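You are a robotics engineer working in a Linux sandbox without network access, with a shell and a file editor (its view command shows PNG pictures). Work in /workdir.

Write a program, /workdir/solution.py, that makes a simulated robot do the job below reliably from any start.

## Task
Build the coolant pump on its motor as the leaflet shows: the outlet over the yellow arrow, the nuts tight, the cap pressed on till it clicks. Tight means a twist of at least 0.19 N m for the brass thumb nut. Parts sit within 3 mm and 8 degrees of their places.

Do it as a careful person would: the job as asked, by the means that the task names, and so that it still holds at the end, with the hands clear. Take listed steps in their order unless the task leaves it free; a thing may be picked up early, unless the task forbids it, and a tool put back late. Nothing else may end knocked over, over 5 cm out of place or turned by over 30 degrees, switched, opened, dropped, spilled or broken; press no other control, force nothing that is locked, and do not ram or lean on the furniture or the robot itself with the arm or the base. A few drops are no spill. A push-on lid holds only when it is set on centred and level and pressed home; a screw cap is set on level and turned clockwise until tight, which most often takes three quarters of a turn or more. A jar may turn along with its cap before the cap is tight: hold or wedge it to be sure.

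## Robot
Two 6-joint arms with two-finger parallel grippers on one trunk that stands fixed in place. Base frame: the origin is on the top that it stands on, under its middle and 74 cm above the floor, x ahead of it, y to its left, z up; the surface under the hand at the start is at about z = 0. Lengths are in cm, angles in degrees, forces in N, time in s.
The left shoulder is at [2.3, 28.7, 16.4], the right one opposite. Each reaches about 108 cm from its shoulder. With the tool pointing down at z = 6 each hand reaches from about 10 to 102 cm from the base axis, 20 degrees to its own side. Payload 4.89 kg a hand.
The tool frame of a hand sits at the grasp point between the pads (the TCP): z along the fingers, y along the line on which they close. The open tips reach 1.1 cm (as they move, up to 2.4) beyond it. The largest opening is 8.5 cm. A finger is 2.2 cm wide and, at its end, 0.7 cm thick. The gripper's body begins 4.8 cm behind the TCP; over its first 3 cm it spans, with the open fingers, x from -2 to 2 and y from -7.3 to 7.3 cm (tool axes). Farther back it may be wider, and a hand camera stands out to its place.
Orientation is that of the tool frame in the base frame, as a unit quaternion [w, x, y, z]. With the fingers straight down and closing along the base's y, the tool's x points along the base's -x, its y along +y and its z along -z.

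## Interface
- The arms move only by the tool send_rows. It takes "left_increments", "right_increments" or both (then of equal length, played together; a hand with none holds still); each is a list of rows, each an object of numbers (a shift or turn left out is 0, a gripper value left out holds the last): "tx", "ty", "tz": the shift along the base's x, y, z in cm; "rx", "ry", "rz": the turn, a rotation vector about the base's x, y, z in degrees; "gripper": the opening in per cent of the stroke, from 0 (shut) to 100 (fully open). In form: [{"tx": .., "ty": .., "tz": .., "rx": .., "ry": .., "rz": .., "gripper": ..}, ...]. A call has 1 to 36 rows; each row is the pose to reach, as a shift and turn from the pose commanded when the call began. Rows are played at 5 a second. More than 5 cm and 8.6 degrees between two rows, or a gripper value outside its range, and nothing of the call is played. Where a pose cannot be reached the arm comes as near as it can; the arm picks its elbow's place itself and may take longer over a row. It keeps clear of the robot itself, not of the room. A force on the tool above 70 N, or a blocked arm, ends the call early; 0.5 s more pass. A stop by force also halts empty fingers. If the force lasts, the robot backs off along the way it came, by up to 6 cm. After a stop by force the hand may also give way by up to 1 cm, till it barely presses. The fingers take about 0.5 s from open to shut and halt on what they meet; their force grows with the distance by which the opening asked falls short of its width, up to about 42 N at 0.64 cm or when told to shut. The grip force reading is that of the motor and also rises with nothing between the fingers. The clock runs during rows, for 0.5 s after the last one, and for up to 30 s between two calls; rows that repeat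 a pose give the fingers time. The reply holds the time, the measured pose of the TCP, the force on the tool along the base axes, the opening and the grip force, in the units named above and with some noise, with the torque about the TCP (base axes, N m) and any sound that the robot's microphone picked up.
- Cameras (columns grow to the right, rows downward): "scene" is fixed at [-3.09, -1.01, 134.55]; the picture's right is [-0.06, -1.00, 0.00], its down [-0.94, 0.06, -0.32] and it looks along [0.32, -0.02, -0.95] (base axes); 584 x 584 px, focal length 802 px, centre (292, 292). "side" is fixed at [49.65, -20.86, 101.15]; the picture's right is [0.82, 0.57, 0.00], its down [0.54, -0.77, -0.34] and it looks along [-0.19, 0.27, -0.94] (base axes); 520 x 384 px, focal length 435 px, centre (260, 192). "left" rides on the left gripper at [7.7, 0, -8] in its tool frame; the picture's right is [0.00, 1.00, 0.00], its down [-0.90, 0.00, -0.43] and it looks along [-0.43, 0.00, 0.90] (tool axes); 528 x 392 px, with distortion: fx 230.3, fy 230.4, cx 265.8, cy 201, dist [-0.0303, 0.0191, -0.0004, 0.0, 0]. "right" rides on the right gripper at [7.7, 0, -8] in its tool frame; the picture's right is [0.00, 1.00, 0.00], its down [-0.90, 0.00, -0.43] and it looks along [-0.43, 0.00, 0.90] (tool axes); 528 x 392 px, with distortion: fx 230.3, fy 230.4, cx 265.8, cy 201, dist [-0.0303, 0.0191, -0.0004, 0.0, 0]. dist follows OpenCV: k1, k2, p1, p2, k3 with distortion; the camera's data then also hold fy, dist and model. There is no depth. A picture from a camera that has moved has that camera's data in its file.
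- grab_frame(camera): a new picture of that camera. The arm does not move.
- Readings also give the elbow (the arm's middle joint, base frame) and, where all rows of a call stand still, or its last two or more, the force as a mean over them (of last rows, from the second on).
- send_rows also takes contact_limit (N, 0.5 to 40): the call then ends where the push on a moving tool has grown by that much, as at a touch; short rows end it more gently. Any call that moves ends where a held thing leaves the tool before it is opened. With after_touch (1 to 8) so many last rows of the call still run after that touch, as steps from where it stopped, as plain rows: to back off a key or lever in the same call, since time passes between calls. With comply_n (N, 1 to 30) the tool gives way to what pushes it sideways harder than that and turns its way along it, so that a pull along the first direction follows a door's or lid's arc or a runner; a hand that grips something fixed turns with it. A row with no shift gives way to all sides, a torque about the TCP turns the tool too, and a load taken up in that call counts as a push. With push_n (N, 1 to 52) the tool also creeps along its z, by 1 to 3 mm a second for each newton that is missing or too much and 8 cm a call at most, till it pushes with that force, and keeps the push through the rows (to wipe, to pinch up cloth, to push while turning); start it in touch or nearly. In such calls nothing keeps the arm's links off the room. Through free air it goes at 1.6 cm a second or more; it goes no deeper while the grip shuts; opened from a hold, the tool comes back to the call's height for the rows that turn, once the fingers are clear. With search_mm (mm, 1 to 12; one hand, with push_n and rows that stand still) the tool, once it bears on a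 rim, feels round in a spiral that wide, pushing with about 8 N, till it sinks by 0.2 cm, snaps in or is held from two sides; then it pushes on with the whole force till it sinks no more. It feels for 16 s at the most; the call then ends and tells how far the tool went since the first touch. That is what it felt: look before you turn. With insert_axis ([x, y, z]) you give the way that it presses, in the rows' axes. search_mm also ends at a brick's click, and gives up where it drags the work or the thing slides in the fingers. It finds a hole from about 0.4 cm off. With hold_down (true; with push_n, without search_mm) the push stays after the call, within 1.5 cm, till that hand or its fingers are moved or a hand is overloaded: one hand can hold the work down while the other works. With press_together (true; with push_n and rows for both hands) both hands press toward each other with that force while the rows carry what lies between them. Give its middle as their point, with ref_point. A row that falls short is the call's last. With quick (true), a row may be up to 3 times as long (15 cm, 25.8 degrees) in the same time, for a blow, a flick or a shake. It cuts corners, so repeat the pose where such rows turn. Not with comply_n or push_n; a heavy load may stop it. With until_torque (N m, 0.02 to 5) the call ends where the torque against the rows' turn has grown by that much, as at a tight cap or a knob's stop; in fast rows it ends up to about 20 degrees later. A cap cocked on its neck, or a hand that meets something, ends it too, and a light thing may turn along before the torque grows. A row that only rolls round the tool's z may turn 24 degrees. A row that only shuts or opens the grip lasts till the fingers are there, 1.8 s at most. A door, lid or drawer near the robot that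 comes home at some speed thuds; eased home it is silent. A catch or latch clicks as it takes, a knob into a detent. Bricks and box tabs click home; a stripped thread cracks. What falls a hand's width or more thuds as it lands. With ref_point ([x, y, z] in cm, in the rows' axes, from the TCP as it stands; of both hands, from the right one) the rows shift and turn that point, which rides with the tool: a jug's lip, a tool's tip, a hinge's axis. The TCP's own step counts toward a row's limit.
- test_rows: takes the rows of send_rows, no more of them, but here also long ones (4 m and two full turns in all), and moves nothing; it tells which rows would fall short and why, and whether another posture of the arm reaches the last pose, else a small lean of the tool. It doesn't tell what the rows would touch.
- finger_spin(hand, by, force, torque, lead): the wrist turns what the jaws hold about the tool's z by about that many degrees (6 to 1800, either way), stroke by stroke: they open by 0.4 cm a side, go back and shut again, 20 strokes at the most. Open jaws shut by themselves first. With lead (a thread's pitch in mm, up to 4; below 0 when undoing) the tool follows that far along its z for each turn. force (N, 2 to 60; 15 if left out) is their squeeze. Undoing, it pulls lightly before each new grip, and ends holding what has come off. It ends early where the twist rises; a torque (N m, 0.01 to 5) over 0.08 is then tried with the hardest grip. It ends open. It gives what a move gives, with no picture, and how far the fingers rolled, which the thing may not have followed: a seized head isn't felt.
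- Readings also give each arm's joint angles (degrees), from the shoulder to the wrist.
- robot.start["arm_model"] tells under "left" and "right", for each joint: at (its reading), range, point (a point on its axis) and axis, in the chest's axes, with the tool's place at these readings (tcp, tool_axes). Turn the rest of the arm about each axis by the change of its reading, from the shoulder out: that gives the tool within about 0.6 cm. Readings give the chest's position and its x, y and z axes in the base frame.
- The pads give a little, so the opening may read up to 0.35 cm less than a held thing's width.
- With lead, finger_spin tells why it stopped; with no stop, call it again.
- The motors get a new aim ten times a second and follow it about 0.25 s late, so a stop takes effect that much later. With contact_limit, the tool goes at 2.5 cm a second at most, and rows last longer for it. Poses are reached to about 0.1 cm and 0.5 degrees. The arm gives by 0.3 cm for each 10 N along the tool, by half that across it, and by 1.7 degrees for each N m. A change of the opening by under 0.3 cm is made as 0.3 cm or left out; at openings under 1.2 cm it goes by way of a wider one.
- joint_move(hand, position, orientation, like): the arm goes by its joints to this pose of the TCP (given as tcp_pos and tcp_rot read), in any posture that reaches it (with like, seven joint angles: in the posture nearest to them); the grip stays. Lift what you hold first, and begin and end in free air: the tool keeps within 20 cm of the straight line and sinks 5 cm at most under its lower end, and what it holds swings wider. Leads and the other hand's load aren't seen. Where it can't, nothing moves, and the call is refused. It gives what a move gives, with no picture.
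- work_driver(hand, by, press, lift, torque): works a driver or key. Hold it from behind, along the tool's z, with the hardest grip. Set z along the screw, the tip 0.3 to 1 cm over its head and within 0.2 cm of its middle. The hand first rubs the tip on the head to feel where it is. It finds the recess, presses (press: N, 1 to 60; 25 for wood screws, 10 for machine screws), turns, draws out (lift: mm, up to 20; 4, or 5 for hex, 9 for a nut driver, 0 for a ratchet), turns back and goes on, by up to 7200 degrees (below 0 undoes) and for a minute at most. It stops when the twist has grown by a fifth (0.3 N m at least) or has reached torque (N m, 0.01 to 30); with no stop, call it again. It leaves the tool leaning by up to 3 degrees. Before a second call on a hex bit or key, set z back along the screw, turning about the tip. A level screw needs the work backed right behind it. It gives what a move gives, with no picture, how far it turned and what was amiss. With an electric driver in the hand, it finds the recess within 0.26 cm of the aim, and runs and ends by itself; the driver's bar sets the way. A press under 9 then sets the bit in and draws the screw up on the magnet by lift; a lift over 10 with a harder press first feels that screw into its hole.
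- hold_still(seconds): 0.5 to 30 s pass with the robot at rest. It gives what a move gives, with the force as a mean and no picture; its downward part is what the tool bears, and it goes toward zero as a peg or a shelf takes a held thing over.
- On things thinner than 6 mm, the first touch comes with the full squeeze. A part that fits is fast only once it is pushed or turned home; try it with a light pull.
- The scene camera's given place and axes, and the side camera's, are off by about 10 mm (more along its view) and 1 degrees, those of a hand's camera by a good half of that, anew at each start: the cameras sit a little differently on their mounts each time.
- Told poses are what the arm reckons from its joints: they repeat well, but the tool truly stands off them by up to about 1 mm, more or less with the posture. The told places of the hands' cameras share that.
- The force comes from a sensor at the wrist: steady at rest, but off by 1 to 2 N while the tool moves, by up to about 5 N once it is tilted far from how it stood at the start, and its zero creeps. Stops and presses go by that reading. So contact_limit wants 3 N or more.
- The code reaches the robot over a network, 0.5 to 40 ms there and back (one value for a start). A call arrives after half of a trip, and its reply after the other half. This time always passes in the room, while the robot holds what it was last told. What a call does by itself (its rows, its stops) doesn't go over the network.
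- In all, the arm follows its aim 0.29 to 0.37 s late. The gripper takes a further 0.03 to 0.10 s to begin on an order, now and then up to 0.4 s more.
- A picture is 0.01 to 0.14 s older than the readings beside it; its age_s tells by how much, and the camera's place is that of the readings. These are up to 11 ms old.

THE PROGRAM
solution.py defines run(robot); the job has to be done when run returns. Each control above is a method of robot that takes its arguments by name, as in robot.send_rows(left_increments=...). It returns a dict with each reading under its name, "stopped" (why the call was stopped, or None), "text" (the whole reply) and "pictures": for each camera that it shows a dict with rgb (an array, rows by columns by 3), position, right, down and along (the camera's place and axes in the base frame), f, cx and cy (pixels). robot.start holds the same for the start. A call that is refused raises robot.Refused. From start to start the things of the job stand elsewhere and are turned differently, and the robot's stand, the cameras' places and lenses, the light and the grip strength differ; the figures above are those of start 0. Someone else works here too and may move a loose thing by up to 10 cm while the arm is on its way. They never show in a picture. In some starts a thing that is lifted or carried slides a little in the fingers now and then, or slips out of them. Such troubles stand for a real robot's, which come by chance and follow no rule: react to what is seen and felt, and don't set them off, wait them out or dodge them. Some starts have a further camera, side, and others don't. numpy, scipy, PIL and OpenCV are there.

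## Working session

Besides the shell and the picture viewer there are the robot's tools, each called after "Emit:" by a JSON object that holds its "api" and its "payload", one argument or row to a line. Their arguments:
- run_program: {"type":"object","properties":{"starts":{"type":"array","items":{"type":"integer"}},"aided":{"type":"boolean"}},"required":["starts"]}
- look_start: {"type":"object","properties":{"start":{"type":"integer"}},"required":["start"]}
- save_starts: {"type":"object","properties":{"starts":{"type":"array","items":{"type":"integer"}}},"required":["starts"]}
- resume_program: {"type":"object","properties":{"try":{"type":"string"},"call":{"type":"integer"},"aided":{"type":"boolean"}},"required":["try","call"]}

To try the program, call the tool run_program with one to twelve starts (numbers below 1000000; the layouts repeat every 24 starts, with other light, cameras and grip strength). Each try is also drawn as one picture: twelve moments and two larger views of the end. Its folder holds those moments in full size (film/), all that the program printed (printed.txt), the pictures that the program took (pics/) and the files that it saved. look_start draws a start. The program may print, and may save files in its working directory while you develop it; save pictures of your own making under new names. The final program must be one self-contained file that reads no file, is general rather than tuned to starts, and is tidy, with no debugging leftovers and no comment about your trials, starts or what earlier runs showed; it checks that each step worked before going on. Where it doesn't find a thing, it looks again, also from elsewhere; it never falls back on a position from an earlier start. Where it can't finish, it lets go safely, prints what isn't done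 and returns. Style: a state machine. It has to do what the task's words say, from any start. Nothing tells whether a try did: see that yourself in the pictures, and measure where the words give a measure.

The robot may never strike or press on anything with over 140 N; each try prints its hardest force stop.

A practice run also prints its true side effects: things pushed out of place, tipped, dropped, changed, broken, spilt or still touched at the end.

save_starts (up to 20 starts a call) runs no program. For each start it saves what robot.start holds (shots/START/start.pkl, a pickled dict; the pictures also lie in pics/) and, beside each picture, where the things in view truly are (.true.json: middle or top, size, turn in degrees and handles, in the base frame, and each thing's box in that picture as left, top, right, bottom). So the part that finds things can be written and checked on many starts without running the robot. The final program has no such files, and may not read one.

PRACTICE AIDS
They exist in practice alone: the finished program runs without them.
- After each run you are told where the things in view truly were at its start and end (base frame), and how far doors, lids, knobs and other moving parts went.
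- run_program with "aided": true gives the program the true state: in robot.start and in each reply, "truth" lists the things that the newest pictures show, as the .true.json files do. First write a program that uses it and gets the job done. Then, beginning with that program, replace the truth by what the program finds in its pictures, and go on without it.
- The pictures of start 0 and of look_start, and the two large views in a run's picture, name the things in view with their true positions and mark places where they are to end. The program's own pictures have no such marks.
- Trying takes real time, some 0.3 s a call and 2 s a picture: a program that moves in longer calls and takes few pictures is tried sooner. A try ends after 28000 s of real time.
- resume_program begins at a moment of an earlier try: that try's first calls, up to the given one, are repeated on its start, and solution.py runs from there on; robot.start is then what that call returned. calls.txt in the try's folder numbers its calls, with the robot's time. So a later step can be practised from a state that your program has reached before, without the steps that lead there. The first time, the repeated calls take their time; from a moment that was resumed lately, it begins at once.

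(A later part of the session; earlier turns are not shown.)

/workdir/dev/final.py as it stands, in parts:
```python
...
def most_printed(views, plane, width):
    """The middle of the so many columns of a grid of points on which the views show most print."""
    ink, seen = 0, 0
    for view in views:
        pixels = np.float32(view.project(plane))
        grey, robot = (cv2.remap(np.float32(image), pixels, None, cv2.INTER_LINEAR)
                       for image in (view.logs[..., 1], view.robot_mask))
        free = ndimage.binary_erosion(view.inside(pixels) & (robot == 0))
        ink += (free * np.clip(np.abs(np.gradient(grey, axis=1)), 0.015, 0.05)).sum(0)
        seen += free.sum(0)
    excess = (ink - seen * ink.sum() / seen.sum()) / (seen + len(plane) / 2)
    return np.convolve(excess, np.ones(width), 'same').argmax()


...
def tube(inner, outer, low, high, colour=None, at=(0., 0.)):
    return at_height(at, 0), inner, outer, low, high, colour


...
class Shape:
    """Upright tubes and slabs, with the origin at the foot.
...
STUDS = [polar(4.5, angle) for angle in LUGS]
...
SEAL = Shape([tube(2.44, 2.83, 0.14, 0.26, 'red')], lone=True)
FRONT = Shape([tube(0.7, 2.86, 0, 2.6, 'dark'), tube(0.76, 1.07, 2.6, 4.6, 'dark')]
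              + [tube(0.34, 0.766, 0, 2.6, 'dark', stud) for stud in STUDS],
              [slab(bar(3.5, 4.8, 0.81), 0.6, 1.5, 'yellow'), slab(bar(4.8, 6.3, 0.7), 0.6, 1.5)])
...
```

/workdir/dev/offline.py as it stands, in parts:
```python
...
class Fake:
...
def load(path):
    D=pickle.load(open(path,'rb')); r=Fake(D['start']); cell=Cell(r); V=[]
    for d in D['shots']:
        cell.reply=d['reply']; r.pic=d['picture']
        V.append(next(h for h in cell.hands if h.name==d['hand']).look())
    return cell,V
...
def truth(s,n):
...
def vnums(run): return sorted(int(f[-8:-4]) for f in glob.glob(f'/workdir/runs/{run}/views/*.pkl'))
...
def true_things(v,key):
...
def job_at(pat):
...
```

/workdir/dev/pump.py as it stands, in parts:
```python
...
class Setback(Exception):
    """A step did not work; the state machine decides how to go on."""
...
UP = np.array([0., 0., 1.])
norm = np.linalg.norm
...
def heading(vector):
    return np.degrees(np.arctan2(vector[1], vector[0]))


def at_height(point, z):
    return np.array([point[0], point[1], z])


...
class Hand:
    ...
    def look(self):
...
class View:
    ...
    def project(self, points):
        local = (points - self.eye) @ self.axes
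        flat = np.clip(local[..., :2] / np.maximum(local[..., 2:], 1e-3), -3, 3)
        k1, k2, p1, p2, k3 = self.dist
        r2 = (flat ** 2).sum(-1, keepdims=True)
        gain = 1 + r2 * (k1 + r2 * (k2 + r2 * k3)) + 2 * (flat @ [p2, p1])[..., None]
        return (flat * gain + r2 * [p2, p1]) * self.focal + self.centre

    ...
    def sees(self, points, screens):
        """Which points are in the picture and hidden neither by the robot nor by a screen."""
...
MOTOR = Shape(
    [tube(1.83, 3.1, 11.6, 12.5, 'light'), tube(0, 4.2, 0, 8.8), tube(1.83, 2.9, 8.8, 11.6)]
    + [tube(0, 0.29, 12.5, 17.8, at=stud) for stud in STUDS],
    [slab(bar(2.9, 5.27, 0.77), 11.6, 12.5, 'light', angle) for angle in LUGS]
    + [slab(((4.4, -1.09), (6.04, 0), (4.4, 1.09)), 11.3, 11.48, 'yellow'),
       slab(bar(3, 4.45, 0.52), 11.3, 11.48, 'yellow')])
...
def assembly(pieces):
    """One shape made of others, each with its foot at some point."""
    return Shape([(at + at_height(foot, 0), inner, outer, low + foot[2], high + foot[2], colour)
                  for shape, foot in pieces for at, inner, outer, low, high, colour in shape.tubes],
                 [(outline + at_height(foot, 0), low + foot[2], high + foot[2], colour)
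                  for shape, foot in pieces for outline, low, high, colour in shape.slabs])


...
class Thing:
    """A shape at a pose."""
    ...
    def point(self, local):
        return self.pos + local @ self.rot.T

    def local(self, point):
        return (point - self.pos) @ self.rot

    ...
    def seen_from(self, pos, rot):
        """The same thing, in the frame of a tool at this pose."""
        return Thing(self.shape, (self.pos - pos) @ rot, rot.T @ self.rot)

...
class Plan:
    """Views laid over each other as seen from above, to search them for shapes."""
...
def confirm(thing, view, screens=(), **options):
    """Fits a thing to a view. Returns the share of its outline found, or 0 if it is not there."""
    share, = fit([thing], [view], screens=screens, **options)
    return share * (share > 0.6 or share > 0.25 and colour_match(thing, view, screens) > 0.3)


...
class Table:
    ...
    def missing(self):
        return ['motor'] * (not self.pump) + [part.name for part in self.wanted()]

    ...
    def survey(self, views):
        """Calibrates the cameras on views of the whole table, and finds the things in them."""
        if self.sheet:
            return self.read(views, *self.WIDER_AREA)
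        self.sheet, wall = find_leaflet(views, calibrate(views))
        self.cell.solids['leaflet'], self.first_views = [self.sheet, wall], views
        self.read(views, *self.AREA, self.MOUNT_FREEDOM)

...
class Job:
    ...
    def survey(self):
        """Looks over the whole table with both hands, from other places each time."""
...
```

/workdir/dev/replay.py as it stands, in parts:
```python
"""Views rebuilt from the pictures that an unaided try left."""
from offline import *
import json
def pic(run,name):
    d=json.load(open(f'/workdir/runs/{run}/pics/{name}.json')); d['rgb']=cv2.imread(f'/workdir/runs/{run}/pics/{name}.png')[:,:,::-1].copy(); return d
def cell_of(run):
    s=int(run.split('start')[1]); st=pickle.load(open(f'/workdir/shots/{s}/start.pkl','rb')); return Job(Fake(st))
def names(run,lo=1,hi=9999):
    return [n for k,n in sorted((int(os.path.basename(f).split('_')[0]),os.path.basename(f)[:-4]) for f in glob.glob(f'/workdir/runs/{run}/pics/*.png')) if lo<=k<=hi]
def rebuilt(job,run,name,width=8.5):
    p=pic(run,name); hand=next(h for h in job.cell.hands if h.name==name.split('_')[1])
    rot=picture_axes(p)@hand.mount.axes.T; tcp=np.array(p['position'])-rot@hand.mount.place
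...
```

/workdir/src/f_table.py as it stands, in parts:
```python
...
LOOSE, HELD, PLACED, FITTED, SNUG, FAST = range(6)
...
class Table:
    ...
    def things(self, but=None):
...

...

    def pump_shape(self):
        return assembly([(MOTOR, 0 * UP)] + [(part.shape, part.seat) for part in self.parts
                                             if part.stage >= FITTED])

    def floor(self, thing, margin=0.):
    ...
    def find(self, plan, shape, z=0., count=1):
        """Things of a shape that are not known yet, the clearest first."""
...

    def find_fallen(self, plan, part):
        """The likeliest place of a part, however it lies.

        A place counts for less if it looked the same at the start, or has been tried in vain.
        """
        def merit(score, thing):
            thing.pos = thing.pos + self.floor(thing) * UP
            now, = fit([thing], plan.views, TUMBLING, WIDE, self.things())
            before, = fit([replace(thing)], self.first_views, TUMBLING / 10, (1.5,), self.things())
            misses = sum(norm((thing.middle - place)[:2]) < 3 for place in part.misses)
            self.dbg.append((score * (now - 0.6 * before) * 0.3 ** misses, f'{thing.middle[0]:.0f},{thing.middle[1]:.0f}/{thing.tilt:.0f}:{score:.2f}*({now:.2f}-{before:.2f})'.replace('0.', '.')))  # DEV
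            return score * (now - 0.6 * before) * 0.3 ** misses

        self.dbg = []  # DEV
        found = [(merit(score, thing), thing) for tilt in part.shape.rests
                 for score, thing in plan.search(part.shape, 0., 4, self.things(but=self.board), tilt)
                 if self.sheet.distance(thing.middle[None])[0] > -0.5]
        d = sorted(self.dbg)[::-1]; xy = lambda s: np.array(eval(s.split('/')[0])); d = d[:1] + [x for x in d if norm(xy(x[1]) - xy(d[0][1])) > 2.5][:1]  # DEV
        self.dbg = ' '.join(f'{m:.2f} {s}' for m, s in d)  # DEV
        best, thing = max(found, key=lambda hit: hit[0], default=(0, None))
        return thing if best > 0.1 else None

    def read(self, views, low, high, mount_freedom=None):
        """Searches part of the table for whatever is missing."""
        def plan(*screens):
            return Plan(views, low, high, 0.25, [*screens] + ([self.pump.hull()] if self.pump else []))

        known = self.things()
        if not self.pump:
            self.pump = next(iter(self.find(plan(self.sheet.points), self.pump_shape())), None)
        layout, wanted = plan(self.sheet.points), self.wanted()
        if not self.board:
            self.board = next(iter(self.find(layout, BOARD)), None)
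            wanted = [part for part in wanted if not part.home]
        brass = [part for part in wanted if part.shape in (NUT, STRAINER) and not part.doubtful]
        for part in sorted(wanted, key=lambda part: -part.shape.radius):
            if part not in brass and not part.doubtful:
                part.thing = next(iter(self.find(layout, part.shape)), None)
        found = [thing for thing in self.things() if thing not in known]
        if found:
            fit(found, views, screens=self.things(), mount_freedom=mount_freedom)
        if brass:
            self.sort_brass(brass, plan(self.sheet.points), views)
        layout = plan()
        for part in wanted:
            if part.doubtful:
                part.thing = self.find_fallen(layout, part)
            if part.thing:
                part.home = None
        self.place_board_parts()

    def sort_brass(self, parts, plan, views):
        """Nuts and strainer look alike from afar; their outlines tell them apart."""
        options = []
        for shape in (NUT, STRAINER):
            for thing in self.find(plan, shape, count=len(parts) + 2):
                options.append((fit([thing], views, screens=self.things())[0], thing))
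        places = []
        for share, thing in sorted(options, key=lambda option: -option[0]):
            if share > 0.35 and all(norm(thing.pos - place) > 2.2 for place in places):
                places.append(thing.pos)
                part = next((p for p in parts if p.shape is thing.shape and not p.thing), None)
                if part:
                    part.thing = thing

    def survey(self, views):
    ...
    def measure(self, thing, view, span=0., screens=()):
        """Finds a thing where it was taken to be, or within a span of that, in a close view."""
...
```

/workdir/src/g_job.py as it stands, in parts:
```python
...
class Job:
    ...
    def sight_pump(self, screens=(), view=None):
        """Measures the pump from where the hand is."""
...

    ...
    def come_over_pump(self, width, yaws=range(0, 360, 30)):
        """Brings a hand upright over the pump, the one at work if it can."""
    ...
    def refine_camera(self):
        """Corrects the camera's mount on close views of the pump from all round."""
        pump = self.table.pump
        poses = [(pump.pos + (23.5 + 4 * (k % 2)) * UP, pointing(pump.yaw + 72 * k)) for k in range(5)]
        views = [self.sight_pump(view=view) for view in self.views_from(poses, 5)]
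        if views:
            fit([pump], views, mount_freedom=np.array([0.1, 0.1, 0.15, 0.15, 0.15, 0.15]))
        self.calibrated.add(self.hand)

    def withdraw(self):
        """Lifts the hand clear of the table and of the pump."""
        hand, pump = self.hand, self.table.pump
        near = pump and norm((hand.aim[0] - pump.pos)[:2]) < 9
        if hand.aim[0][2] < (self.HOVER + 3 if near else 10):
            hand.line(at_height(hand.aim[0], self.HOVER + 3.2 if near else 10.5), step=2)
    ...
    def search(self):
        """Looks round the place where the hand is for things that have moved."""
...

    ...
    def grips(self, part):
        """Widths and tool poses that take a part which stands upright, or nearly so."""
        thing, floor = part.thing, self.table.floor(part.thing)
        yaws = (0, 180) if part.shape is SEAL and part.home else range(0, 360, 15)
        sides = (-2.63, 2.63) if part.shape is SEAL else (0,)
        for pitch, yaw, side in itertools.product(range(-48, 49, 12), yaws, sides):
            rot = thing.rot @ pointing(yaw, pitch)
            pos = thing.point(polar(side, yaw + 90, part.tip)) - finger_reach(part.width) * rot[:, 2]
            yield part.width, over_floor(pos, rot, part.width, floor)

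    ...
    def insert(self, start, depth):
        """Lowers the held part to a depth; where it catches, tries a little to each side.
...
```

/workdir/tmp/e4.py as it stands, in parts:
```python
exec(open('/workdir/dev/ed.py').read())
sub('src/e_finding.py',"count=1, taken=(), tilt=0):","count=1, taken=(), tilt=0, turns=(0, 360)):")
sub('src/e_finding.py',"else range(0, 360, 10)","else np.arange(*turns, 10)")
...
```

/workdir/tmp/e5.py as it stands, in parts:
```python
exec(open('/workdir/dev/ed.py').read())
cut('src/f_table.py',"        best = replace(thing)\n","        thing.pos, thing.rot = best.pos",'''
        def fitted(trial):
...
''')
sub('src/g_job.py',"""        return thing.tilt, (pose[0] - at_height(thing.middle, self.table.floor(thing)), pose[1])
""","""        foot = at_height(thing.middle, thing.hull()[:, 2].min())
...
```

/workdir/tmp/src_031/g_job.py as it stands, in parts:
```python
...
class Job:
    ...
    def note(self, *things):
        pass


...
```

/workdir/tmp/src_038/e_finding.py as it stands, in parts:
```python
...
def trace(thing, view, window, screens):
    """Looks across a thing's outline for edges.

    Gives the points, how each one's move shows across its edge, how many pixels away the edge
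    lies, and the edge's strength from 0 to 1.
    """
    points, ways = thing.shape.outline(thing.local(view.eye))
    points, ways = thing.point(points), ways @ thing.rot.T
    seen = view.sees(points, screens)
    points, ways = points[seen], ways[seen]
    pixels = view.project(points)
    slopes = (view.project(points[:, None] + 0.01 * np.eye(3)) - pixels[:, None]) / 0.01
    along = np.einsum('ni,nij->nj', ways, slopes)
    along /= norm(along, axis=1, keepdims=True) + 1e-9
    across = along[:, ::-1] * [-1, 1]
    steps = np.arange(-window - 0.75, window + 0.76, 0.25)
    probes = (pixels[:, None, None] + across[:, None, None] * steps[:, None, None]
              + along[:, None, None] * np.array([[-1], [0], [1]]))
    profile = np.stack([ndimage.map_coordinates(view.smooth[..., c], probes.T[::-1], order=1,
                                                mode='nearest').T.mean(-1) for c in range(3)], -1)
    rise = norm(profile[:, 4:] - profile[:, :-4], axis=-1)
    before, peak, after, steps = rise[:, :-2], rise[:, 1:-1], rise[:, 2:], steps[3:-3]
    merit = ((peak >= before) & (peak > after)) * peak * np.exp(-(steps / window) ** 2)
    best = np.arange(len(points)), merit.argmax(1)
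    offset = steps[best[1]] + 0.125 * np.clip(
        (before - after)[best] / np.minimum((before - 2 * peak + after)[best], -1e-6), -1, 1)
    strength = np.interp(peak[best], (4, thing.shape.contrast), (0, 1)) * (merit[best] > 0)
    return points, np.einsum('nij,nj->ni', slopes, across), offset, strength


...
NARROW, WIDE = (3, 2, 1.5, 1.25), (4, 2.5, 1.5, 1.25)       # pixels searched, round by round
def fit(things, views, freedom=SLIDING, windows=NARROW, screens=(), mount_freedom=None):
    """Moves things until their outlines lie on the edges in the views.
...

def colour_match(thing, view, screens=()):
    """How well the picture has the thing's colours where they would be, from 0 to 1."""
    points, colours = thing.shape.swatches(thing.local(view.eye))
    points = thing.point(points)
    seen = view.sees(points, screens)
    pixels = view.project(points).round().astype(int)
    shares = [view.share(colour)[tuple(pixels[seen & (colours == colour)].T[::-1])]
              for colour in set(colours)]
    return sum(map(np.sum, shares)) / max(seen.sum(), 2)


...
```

View /workdir/tmp/o.png

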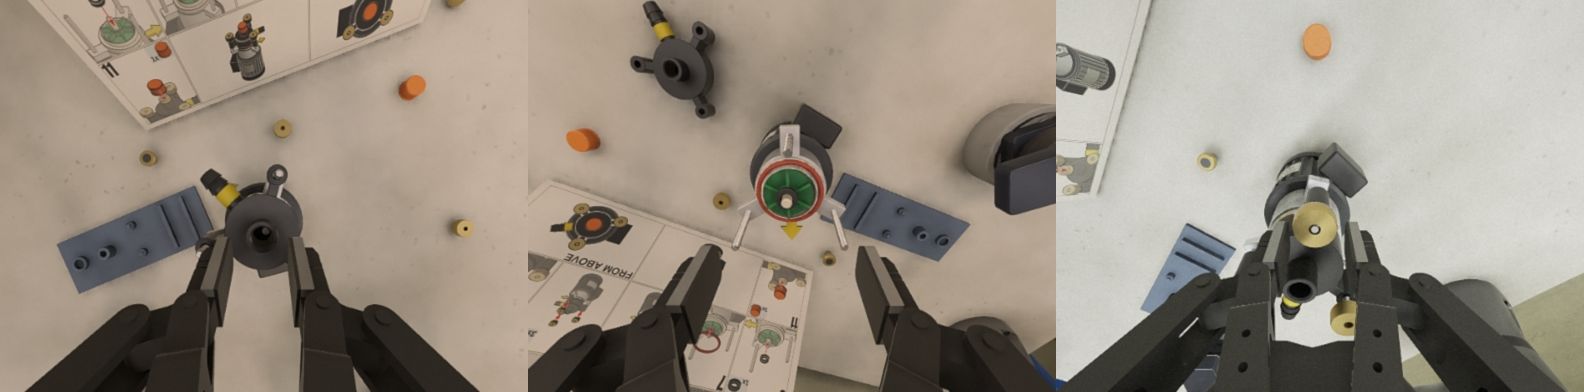

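```bash
cd /workdir; cat > tmp/e1.py <<'E'
def sub(p,old,new):
    s=open(p).read(); assert s.count(old)==1,(p,old); open(p,'w').write(s.replace(old,new))
T='src/f_table.py'; J='src/g_job.py'
sub(T,'''    def pump_shape(self):
        return assembly([(MOTOR, 0 * UP)] + [(part.shape, part.seat) for part in self.parts
                                             if part.stage >= FITTED])
''','''    def pump_shape(self, stage=FITTED):
        """The motor with the parts that have got as far as a stage."""
        return assembly([(MOTOR, 0 * UP)] + [(part.shape, part.seat) for part in self.parts
                                             if part.stage >= stage])
''')
sub(T,'''    def find_fallen(self, plan, part):
''','''    def find_pump(self, plan):
        """The pump, with or without a part that was put on it but has not been checked."""
        stages = {FITTED} | {part.stage for part in self.parts if part.stage == PLACED}
        found = [hit for stage in stages
                 for hit in plan.search(self.pump_shape(stage), taken=self.things())]
        score, pump = max(found, key=lambda hit: hit[0], default=(0, None))
        return pump if score > 0.33 else None

    def find_fallen(self, plan, part):
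''')
sub(T,"self.pump = next(iter(self.find(plan(self.sheet.points), self.pump_shape())), None)","self.pump = self.find_pump(plan(self.sheet.points))")
sub(T,'''        places = []
        for share, thing in sorted(options, key=lambda option: -option[0]):
            if share > 0.35 and all(norm(thing.pos - place) > 2.2 for place in places):
                places.append(thing.pos)
                part = next((p for p in parts if p.shape is thing.shape and not p.thing), None)
                if part:
                    part.thing = thing
''','''        for share, thing in sorted(options, key=lambda option: -option[0]):
            part = next((p for p in parts if p.shape is thing.shape and not p.thing), None)
            if part and share > 0.35 and all(norm(thing.pos - p.thing.pos) > 2.2
                                             for p in parts if p.thing):
                part.thing = thing
''')
sub(J,'''        pump = self.table.pump
        for attempt in range(4):
            if attempt or norm(self.hand.aim[0] - pump.point(at_height(part.seat, 23))) > 4:
                yaw = heading(-self.hand.aim[1][:, 0]) + 90 * bool(attempt)
                self.come_over_pump(5, yaw + np.arange(0, 181, 30))
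            view = self.sight_pump([Thing(part.shape, pump.point(part.seat), pump.rot)])
            thing = Thing(part.shape, pump.point(part.seat), pump.rot)
            if confirm(thing, view, [pump], freedom=freedom):
                self.note('seat', pump.local(thing.pos) - part.seat)  # DEV
                return thing.seen_from(pump.pos, pump.rot)
        part.stage = LOOSE
''','''        pump, sightings = self.table.pump, 0
        pump.shape = self.table.pump_shape()

        def seated():
            return Thing(part.shape, pump.point(part.seat), pump.rot)

        for attempt in range(4):
            if attempt or norm(self.hand.aim[0] - pump.point(at_height(part.seat, 23))) > 4:
                yaw = heading(-self.hand.aim[1][:, 0]) + 90 * bool(attempt)
                self.come_over_pump(5, yaw + np.arange(0, 181, 30))
            view = self.hand.look()
            if self.table.measure(pump, view, 4, [seated()]):
                thing, sightings = seated(), sightings + 1
                if confirm(thing, view, [pump], freedom=freedom):
                    self.note('seat', pump.local(thing.pos) - part.seat)  # DEV
                    return thing.seen_from(pump.pos, pump.rot)
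        if sightings < 2:
            raise Setback('the pump is not where it was')
        part.stage = LOOSE
''')
E
python3 tmp/e1.py; sh dev/build.sh
cat > tmp/t4.py <<'E'
import sys; sys.path.insert(0,'/workdir/dev')
from offline import *
import re
no=int(sys.argv[1])
cks=[f for f in sorted(glob.glob('/workdir/runs/04*/ck/*_search.pkl')+glob.glob('/workdir/runs/03[5-9]*/ck/*_search.pkl'))]
for f in cks[no::2]:
    run=f.split('/')[3]; n=int(os.path.basename(f)[:4])
    try: job=job_at(f'{run}/ck/{n:04d}_search')
    except Exception as e: continue
    later=[int(os.path.basename(g)[:4]) for g in sorted(glob.glob(f'/workdir/runs/{run}/ck/*.pkl'))]; m=min([x for x in later if x>n],default=None)
    if m is None: continue
    V=[view(run,k) for k in vnums(run) if n<k<=m]
    if not V: continue
    t=job.table; tp=next((x for v in V for x in true_things(v,'MOTOR')),None)
    if tp is None: continue
    t.pump=None; c=tp.pos; plan=Plan(V,c[:2]-24,c[:2]+24,.25,[t.sheet.points])
    k=sum(p.stage>=FITTED for p in t.parts); o=[]
    for st in {FITTED}|{p.stage for p in t.parts if p.stage==PLACED}:
        for s,th in plan.search(t.pump_shape(st),taken=t.things()): o.append(f'{s:.2f}'+('' if norm(th.pos-c)<.7 and abs((th.yaw-tp.yaw+180)%360-180)<8 else f'!{norm(th.pos-c):.0f}/{(th.yaw-tp.yaw+180)%360-180:.0f}'))
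    print(f'{k:02d}:'+','.join(o),flush=True)
E
(timeout 550 python3 tmp/t4.py 0 > tmp/a.txt 2>&1 & timeout 550 python3 tmp/t4.py 1 > tmp/b.txt 2>&1; wait); cat tmp/a.txt tmp/b.txt | sort | tr '\n' ' '
```

```text
00:0.28 00:0.47 00:0.57 00:0.66 00:0.69 01:0.24!15/49 01:0.30!5/67 01:0.32!8/109 01:0.33!8/148 01:0.42 01:0.66 01:0.69 01:0.70 02:0.64 03:0.21!10/-136 03:0.34 03:0.50 03:0.53 03:0.53 03:0.61 03:0.61 03:0.65 06:0.23!5/-75,0.20!6/-69 06:0.25,0.24!1/120 06:0.29,0.23 06:0.32,0.26!2/12 06:0.41 06:0.41,0.28!2/15 06:0.42,0.27 06:0.43,0.30 06:0.43,0.30!1/11 06:0.44,0.29 06:0.52 06:0.53 06:0.55 06:0.57 06:0.57 06:0.61 07:0.20!12/155 08:0.19!6/140 09:0.15!7/-130 10:0.26 10:0.39 10:0.41 10:0.46 10:0.46 10:0.46 10:0.48 10:0.50 11:0.25 11:0.29 
```

```bash
cd /workdir; python3 - <<'E'
s=open('tmp/t4.py').read()
s=s.replace("for s,th in plan.search(t.pump_shape(st),taken=t.things()): o.append(f'{s:.2f}'+","for s,th in plan.search(t.pump_shape(st),count=2,taken=t.things()): o.append(f'{s*100:.0f}/{100*fit([th],V,windows=WIDE,screens=t.things())[0]:.0f}'+")
s=s.replace("""('' if norm(th.pos-c)<.7 and abs((th.yaw-tp.yaw+180)%360-180)<8 else f'!{norm(th.pos-c):.0f}/{(th.yaw-tp.yaw+180)%360-180:.0f}')""","""('*' if norm(th.pos-c)<.7 and abs((th.yaw-tp.yaw+180)%360-180)<8 else '' if norm(th.pos-c)>2 else '?')""")
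s=s.replace("cks=[f","cks=[f").replace("glob.glob('/workdir/runs/04*/ck/*_search.pkl')","glob.glob('/workdir/runs/04*/ck/*_search.pkl')+glob.glob('/workdir/runs/041_start16/ck/0[345]*_survey.pkl')").replace("ck/{n:04d}_search'","ck/{n:04d}_s'")
open('tmp/t4.py','w').write(s)
E
(timeout 570 python3 tmp/t4.py 0 > tmp/a.txt 2>&1 & timeout 570 python3 tmp/t4.py 1 > tmp/b.txt 2>&1; wait); cat tmp/a.txt tmp/b.txt | sort | tr '\n' ' '
```

```text
00:28/53*,20/11 00:47/46*,19/6 00:57/43*,21/5 00:66/51*,22/6 00:69/56*,21/3 01:24/4,24/30? 01:30/10,22/4 01:32/11,24/10 01:33/8,15/6 01:42/52*,19/2 01:66/41*,21/5 01:69/46*,22/7 01:70/40*,22/4 02:64/46*,18/1 03:21/8,18/8 03:34/37*,21/10 03:50/39*,22/6 03:53/42*,21/9 03:53/52*,22/5 03:61/56*,19/5 03:61/56*,27/11 03:65/43*,20/8 06:23/8,13/5,20/10,14/3 06:25/42*,15/2,24/15?,16/2 06:29/41*,13/3,23/23*,18/5 06:32/44*,13/4,26/11,14/6 06:41/36*,22/6 06:41/46*,13/3,28/10?,15/7 06:41/49*,11/7,27/23*,11/7 06:42/46*,11/8,27/25*,13/6 06:42/49*,14/4,27/13*,13/5 06:43/49*,11/2,29/22*,13/7 06:43/49*,12/7,30/13?,12/7 06:43/50*,13/4,30/24*,14/2 06:44/48*,12/3,30/24*,13/4 06:44/48*,12/5,29/22*,13/3 06:44/49*,14/7,30/22*,14/6 06:52/43*,17/5 06:53/49*,14/5 06:55/49*,19/3 06:57/49*,15/3 06:57/50*,20/4 06:61/52*,14/7 07:20/8,18/47* 08:19/17,12/4 09:15/18,11/5 10:26/43*,12/6 10:39/46*,13/7 10:41/31*,10/2 10:46/43*,11/4 10:46/58*,12/3 10:46/63*,15/3 10:48/54*,11/6 10:50/57*,10/5 11:25/47*,13/7 11:29/56*,14/2 
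```

```bash
cd /workdir; cat > tmp/e1.py <<'E'
def sub(p,old,new):
    s=open(p).read(); assert s.count(old)==1,(p,old); open(p,'w').write(s.replace(old,new))
T='src/f_table.py'; F='src/e_finding.py'
s=open(T).read(); old=s[s.index('    def find_pump(self, plan):'):s.index('    def find_fallen(self, plan, part):')]
sub(T,old,'''    def find_pump(self, plan):
        """The pump, with or without a part that was put on it but has not been checked.

        Its yellow mark has to show, since nothing else tells its three lugs apart.
        """
        def merit(score, pump):
            share, = fit([pump], plan.views, windows=WIDE, screens=others)
            mark = max(colour_match(pump, view, others, 'yellow') for view in plan.views)
            self.dbg.append((score, share, mark, pump))  # DEV
            return score * share * (mark > 0.4)

        self.dbg = []  # DEV
        others = self.things()
        stages = {FITTED} | {part.stage for part in self.parts if part.stage == PLACED}
        found = [(merit(score, pump), pump) for stage in stages
                 for score, pump in plan.search(self.pump_shape(stage), 0., 2, others)]
        best, pump = max(found, key=lambda hit: hit[0], default=(0, None))
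        return pump if best > 0.08 else None

''')
sub(F,'''def colour_match(thing, view, screens=()):
    """How well the picture has the thing's colours where they would be, from 0 to 1."""
''','''def colour_match(thing, view, screens=(), only=None):
    """How well the picture has the thing's colours, or only one, where they would be: 0 to 1."""
''')
sub(F,'''    seen = view.sees(points, screens)
    pixels = view.project(points).round()''','''    seen = view.sees(points, screens) & (colours == only if only else True)
    pixels = view.project(points).round()''')
E
python3 tmp/e1.py; sh dev/build.sh
python3 - <<'E'
s=open('/workdir/tmp/t4.py').read()
i=s.index("    k=sum(")
s=s[:i]+'''    k=sum(p.stage>=FITTED for p in t.parts); r=t.find_pump(plan)
    ok=lambda th:norm(th.pos-c)<.7 and abs((th.yaw-tp.yaw+180)%360-180)<8
    print(f'{k:02d}'+('+' if r and ok(r) else 'WRONG' if r else '-')+','.join(f'{a*b*100:.0f}/{m*100:.0f}'+'*'*bool(ok(th)) for a,b,m,th in t.dbg if a*b>.04),flush=True)
'''
open('/workdir/tmp/t4.py','w').write(s)
E
(timeout 570 python3 tmp/t4.py 0 > tmp/a.txt 2>&1 & timeout 570 python3 tmp/t4.py 1 > tmp/b.txt 2>&1; wait); cat tmp/a.txt tmp/b.txt | sort | tr '\n' ' '
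```

```text
00+15/100* 00+21/90* 00+25/100* 00+34/100* 00+38/100* 01+22/100* 01+27/100* 01+28/100* 01+32/100* 01- 01- 01- 01-7/0 02+30/100* 03+19/100* 03+23/100* 03+28/100* 03+28/100* 03+34/100* 03+34/100* 03- 03-13/0* 06+11/100* 06+12/100*,5/50* 06+14/95* 06+15/94* 06+19/100* 06+19/100*,7/100* 06+20/100*,6/100* 06+21/100* 06+21/100*,6/96* 06+21/100*,7/99* 06+21/91*,6/100* 06+21/98* 06+22/100* 06+22/100*,7/91* 06+22/97*,7/98* 06+26/94* 06+27/100* 06+28/100* 06+28/100* 06+32/100* 06- 07-9/0* 08- 09- 10+11/95* 10+13/100* 10+18/100* 10+20/100* 10+26/100* 10+27/95* 10+29/78* 10+29/88* 11+16/99* 11-12/0* 
```

```bash
cd /workdir; cat > tmp/t5.py <<'E'
import sys; sys.path.insert(0,'/workdir/dev')
from replay import *
no=int(sys.argv[1])
runs=sorted(glob.glob('/workdir/runs/03[4-9]_start*')+glob.glob('/workdir/runs/04*_start*'))
KEY={id(REAR):'rear',id(IMPELLER):'impeller',id(FRONT):'front',id(NUT):'nut',id(STRAINER):'strainer',id(CAP):'cap'}
for r in runs[no::2]:
    run=os.path.basename(r); s=int(run.split('start')[1])
    job=Job(Fake(pickle.load(open(f'/workdir/shots/{s%24}/start.pkl','rb')))); t=job.table
    V=[v for v in (rebuilt(job,run,n) for n in names(run,1,56)) if v.tcp[2]>38][:10]
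    if len(V)<6: continue
    t.survey(V); o=[]
    if t.pump:
        (p,a),=truth(s%24,'motor')
        if norm(p-t.pump.pos)>.5 or abs((a-t.pump.yaw+180)%360-180)>4: o.append('PUMP')
        a,b,m,_=max(t.dbg,key=lambda x:x[0]*x[1]); o.append(f'{100*a*b:.0f}'+('' if m>.8 else f'm{m:.1f}'))
    for p in t.parts:
        if p.thing and id(p.shape) in KEY:
            e=min((norm(q-p.thing.pos) for q,_ in truth(s%24,KEY[id(p.shape)])),default=0)
            if e>.5: o.append(f'{p.name}:{e:.1f}')
    print(f'{s%24:02d}/{run[1:3]}:',*o,*['MISSING '+m for m in t.missing()],'|',flush=True)
E
(python3 tmp/t5.py 0 > tmp/a.txt 2>&1 & python3 tmp/t5.py 1 > tmp/b.txt 2>&1; wait); cat tmp/a.txt tmp/b.txt | sort | tr '\n' ' '
```

```text
Still running in the background as job /tmp/bash_jobs.1000/b1b850ab9226 (pid 12492).
```

```bash
cat /tmp/bash_jobs.1000/b1b850ab9226/stdout
```

```text
00/34: 15 | 00/38: 26 | 01/34: 29 | 01/36: 43 | 01/38: 42 | 02/34: 20 | 02/37: 28 | 02/38: 38 | 03/34: 26 | 03/37: 26 | 03/38: 30 | 03/39: 27 | 04/34: 17 | 04/37: 28 | 04/38: 21 | 05/34: 29 | 05/37: 33 | 05/38: 30 | 06/34: 40 | 06/38: 23 | 06/39: 23 | 06/41: 35 rear casing:0.6 | 07/34: 27 | 07/38: 28 | 07/41: 28 thumb nut 3:0.7 | 08/35: 27 | 09/35: 27 | 09/36: 27 | 09/37: 29 | 10/35: 26 | 11/35: 18 | 13/35: 13 rear casing:0.7 | 13/36: 26 | 14/35: 23 | 14/36: 27 | 15/35: 26 | 16/35: 41 | 16/41: 39 | 17/41: 23 thumb nut 2:0.7 thumb nut 3:0.8 | 18/36: 36 | 20/36: 39 | 20/37: 39 | 21/36: 25 | 21/37: 25 | 23/36: 34 | 23/37: 29 | 
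```

```bash
cd /workdir; cat > tmp/e1.py <<'E'
def sub(p,old,new):
    s=open(p).read(); assert s.count(old)==1,(p,old); open(p,'w').write(s.replace(old,new))
J='src/g_job.py'
sub(J,'''        thing, floor = part.thing, self.table.floor(part.thing)
        yaws = (0, 180) if part.shape is SEAL''','''        thing = part.thing
        floor = self.table.floor(thing) + FRONT_BODY * (part.shape is FRONT)
        yaws = (0, 180) if part.shape is SEAL''')
D='src/d_shapes.py'
sub(D,'''FRONT = Shape([tube(0.7, 2.86, 0, 2.6, 'dark'), tube(0.76, 1.07, 2.6, 4.6, 'dark')]
              + [tube(0.34, 0.766, 0, 2.6, 'dark', stud) for stud in STUDS],''','''FRONT_BODY = 2.6
FRONT = Shape([tube(0.7, 2.86, 0, FRONT_BODY, 'dark'), tube(0.76, 1.07, FRONT_BODY, 4.6, 'dark')]
              + [tube(0.34, 0.766, 0, FRONT_BODY, 'dark', stud) for stud in STUDS],''')
sub('src/c_pictures.py','''    """The middle of the so many columns of a grid of points on which the views show most print."""''','''    """The middle of the band of columns, in a grid of points, where the views show most print."""''')
E
python3 tmp/e1.py; sh dev/build.sh; cp dev/final.py solution.py; grep -n "note(\|dbg\|DEV" solution.py; awk 'length>102' solution.py; python3 -c "import solution"; rm -rf __pycache__; cp -r src tmp/src_042; cp solution.py tmp/final_042.py
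```

```text
        return max(norm(self.middle - other.middle), lever * norm((self.rot - other.rot)[:, 2])) < 0.33
            layer = self.fuse(key[0], (lambda v, warp: warp(v.share(colour))) if colour else direction)
            return Plan(views, low, high, 0.25, [*screens] + ([self.pump.hull()] if self.pump else []))
        poses = [(pump.pos + (23.5 + 4 * (k % 2)) * UP, pointing(pump.yaw + 72 * k)) for k in range(5)]
            side = ((at_height(point, 0) - away * rot[:, 2], rot) for away in distances for rot in rots)
        poses = {hand: self.outlooks(hand, part.thing.middle, (11, 18, 25)) for hand in self.cell.hands}
                hidden = np.mean([np.any([solid.hides(part.thing.hull(), eye) for solid in screens], 0)
        hand.load = np.array([[*self.held.middle, np.hypot(part.shape.radius, part.shape.height / 2)]])
            rots, room = self.turning_room(holder.other, nut, holder.arm.solve(*pose), 1.2, pitch, flip)
```

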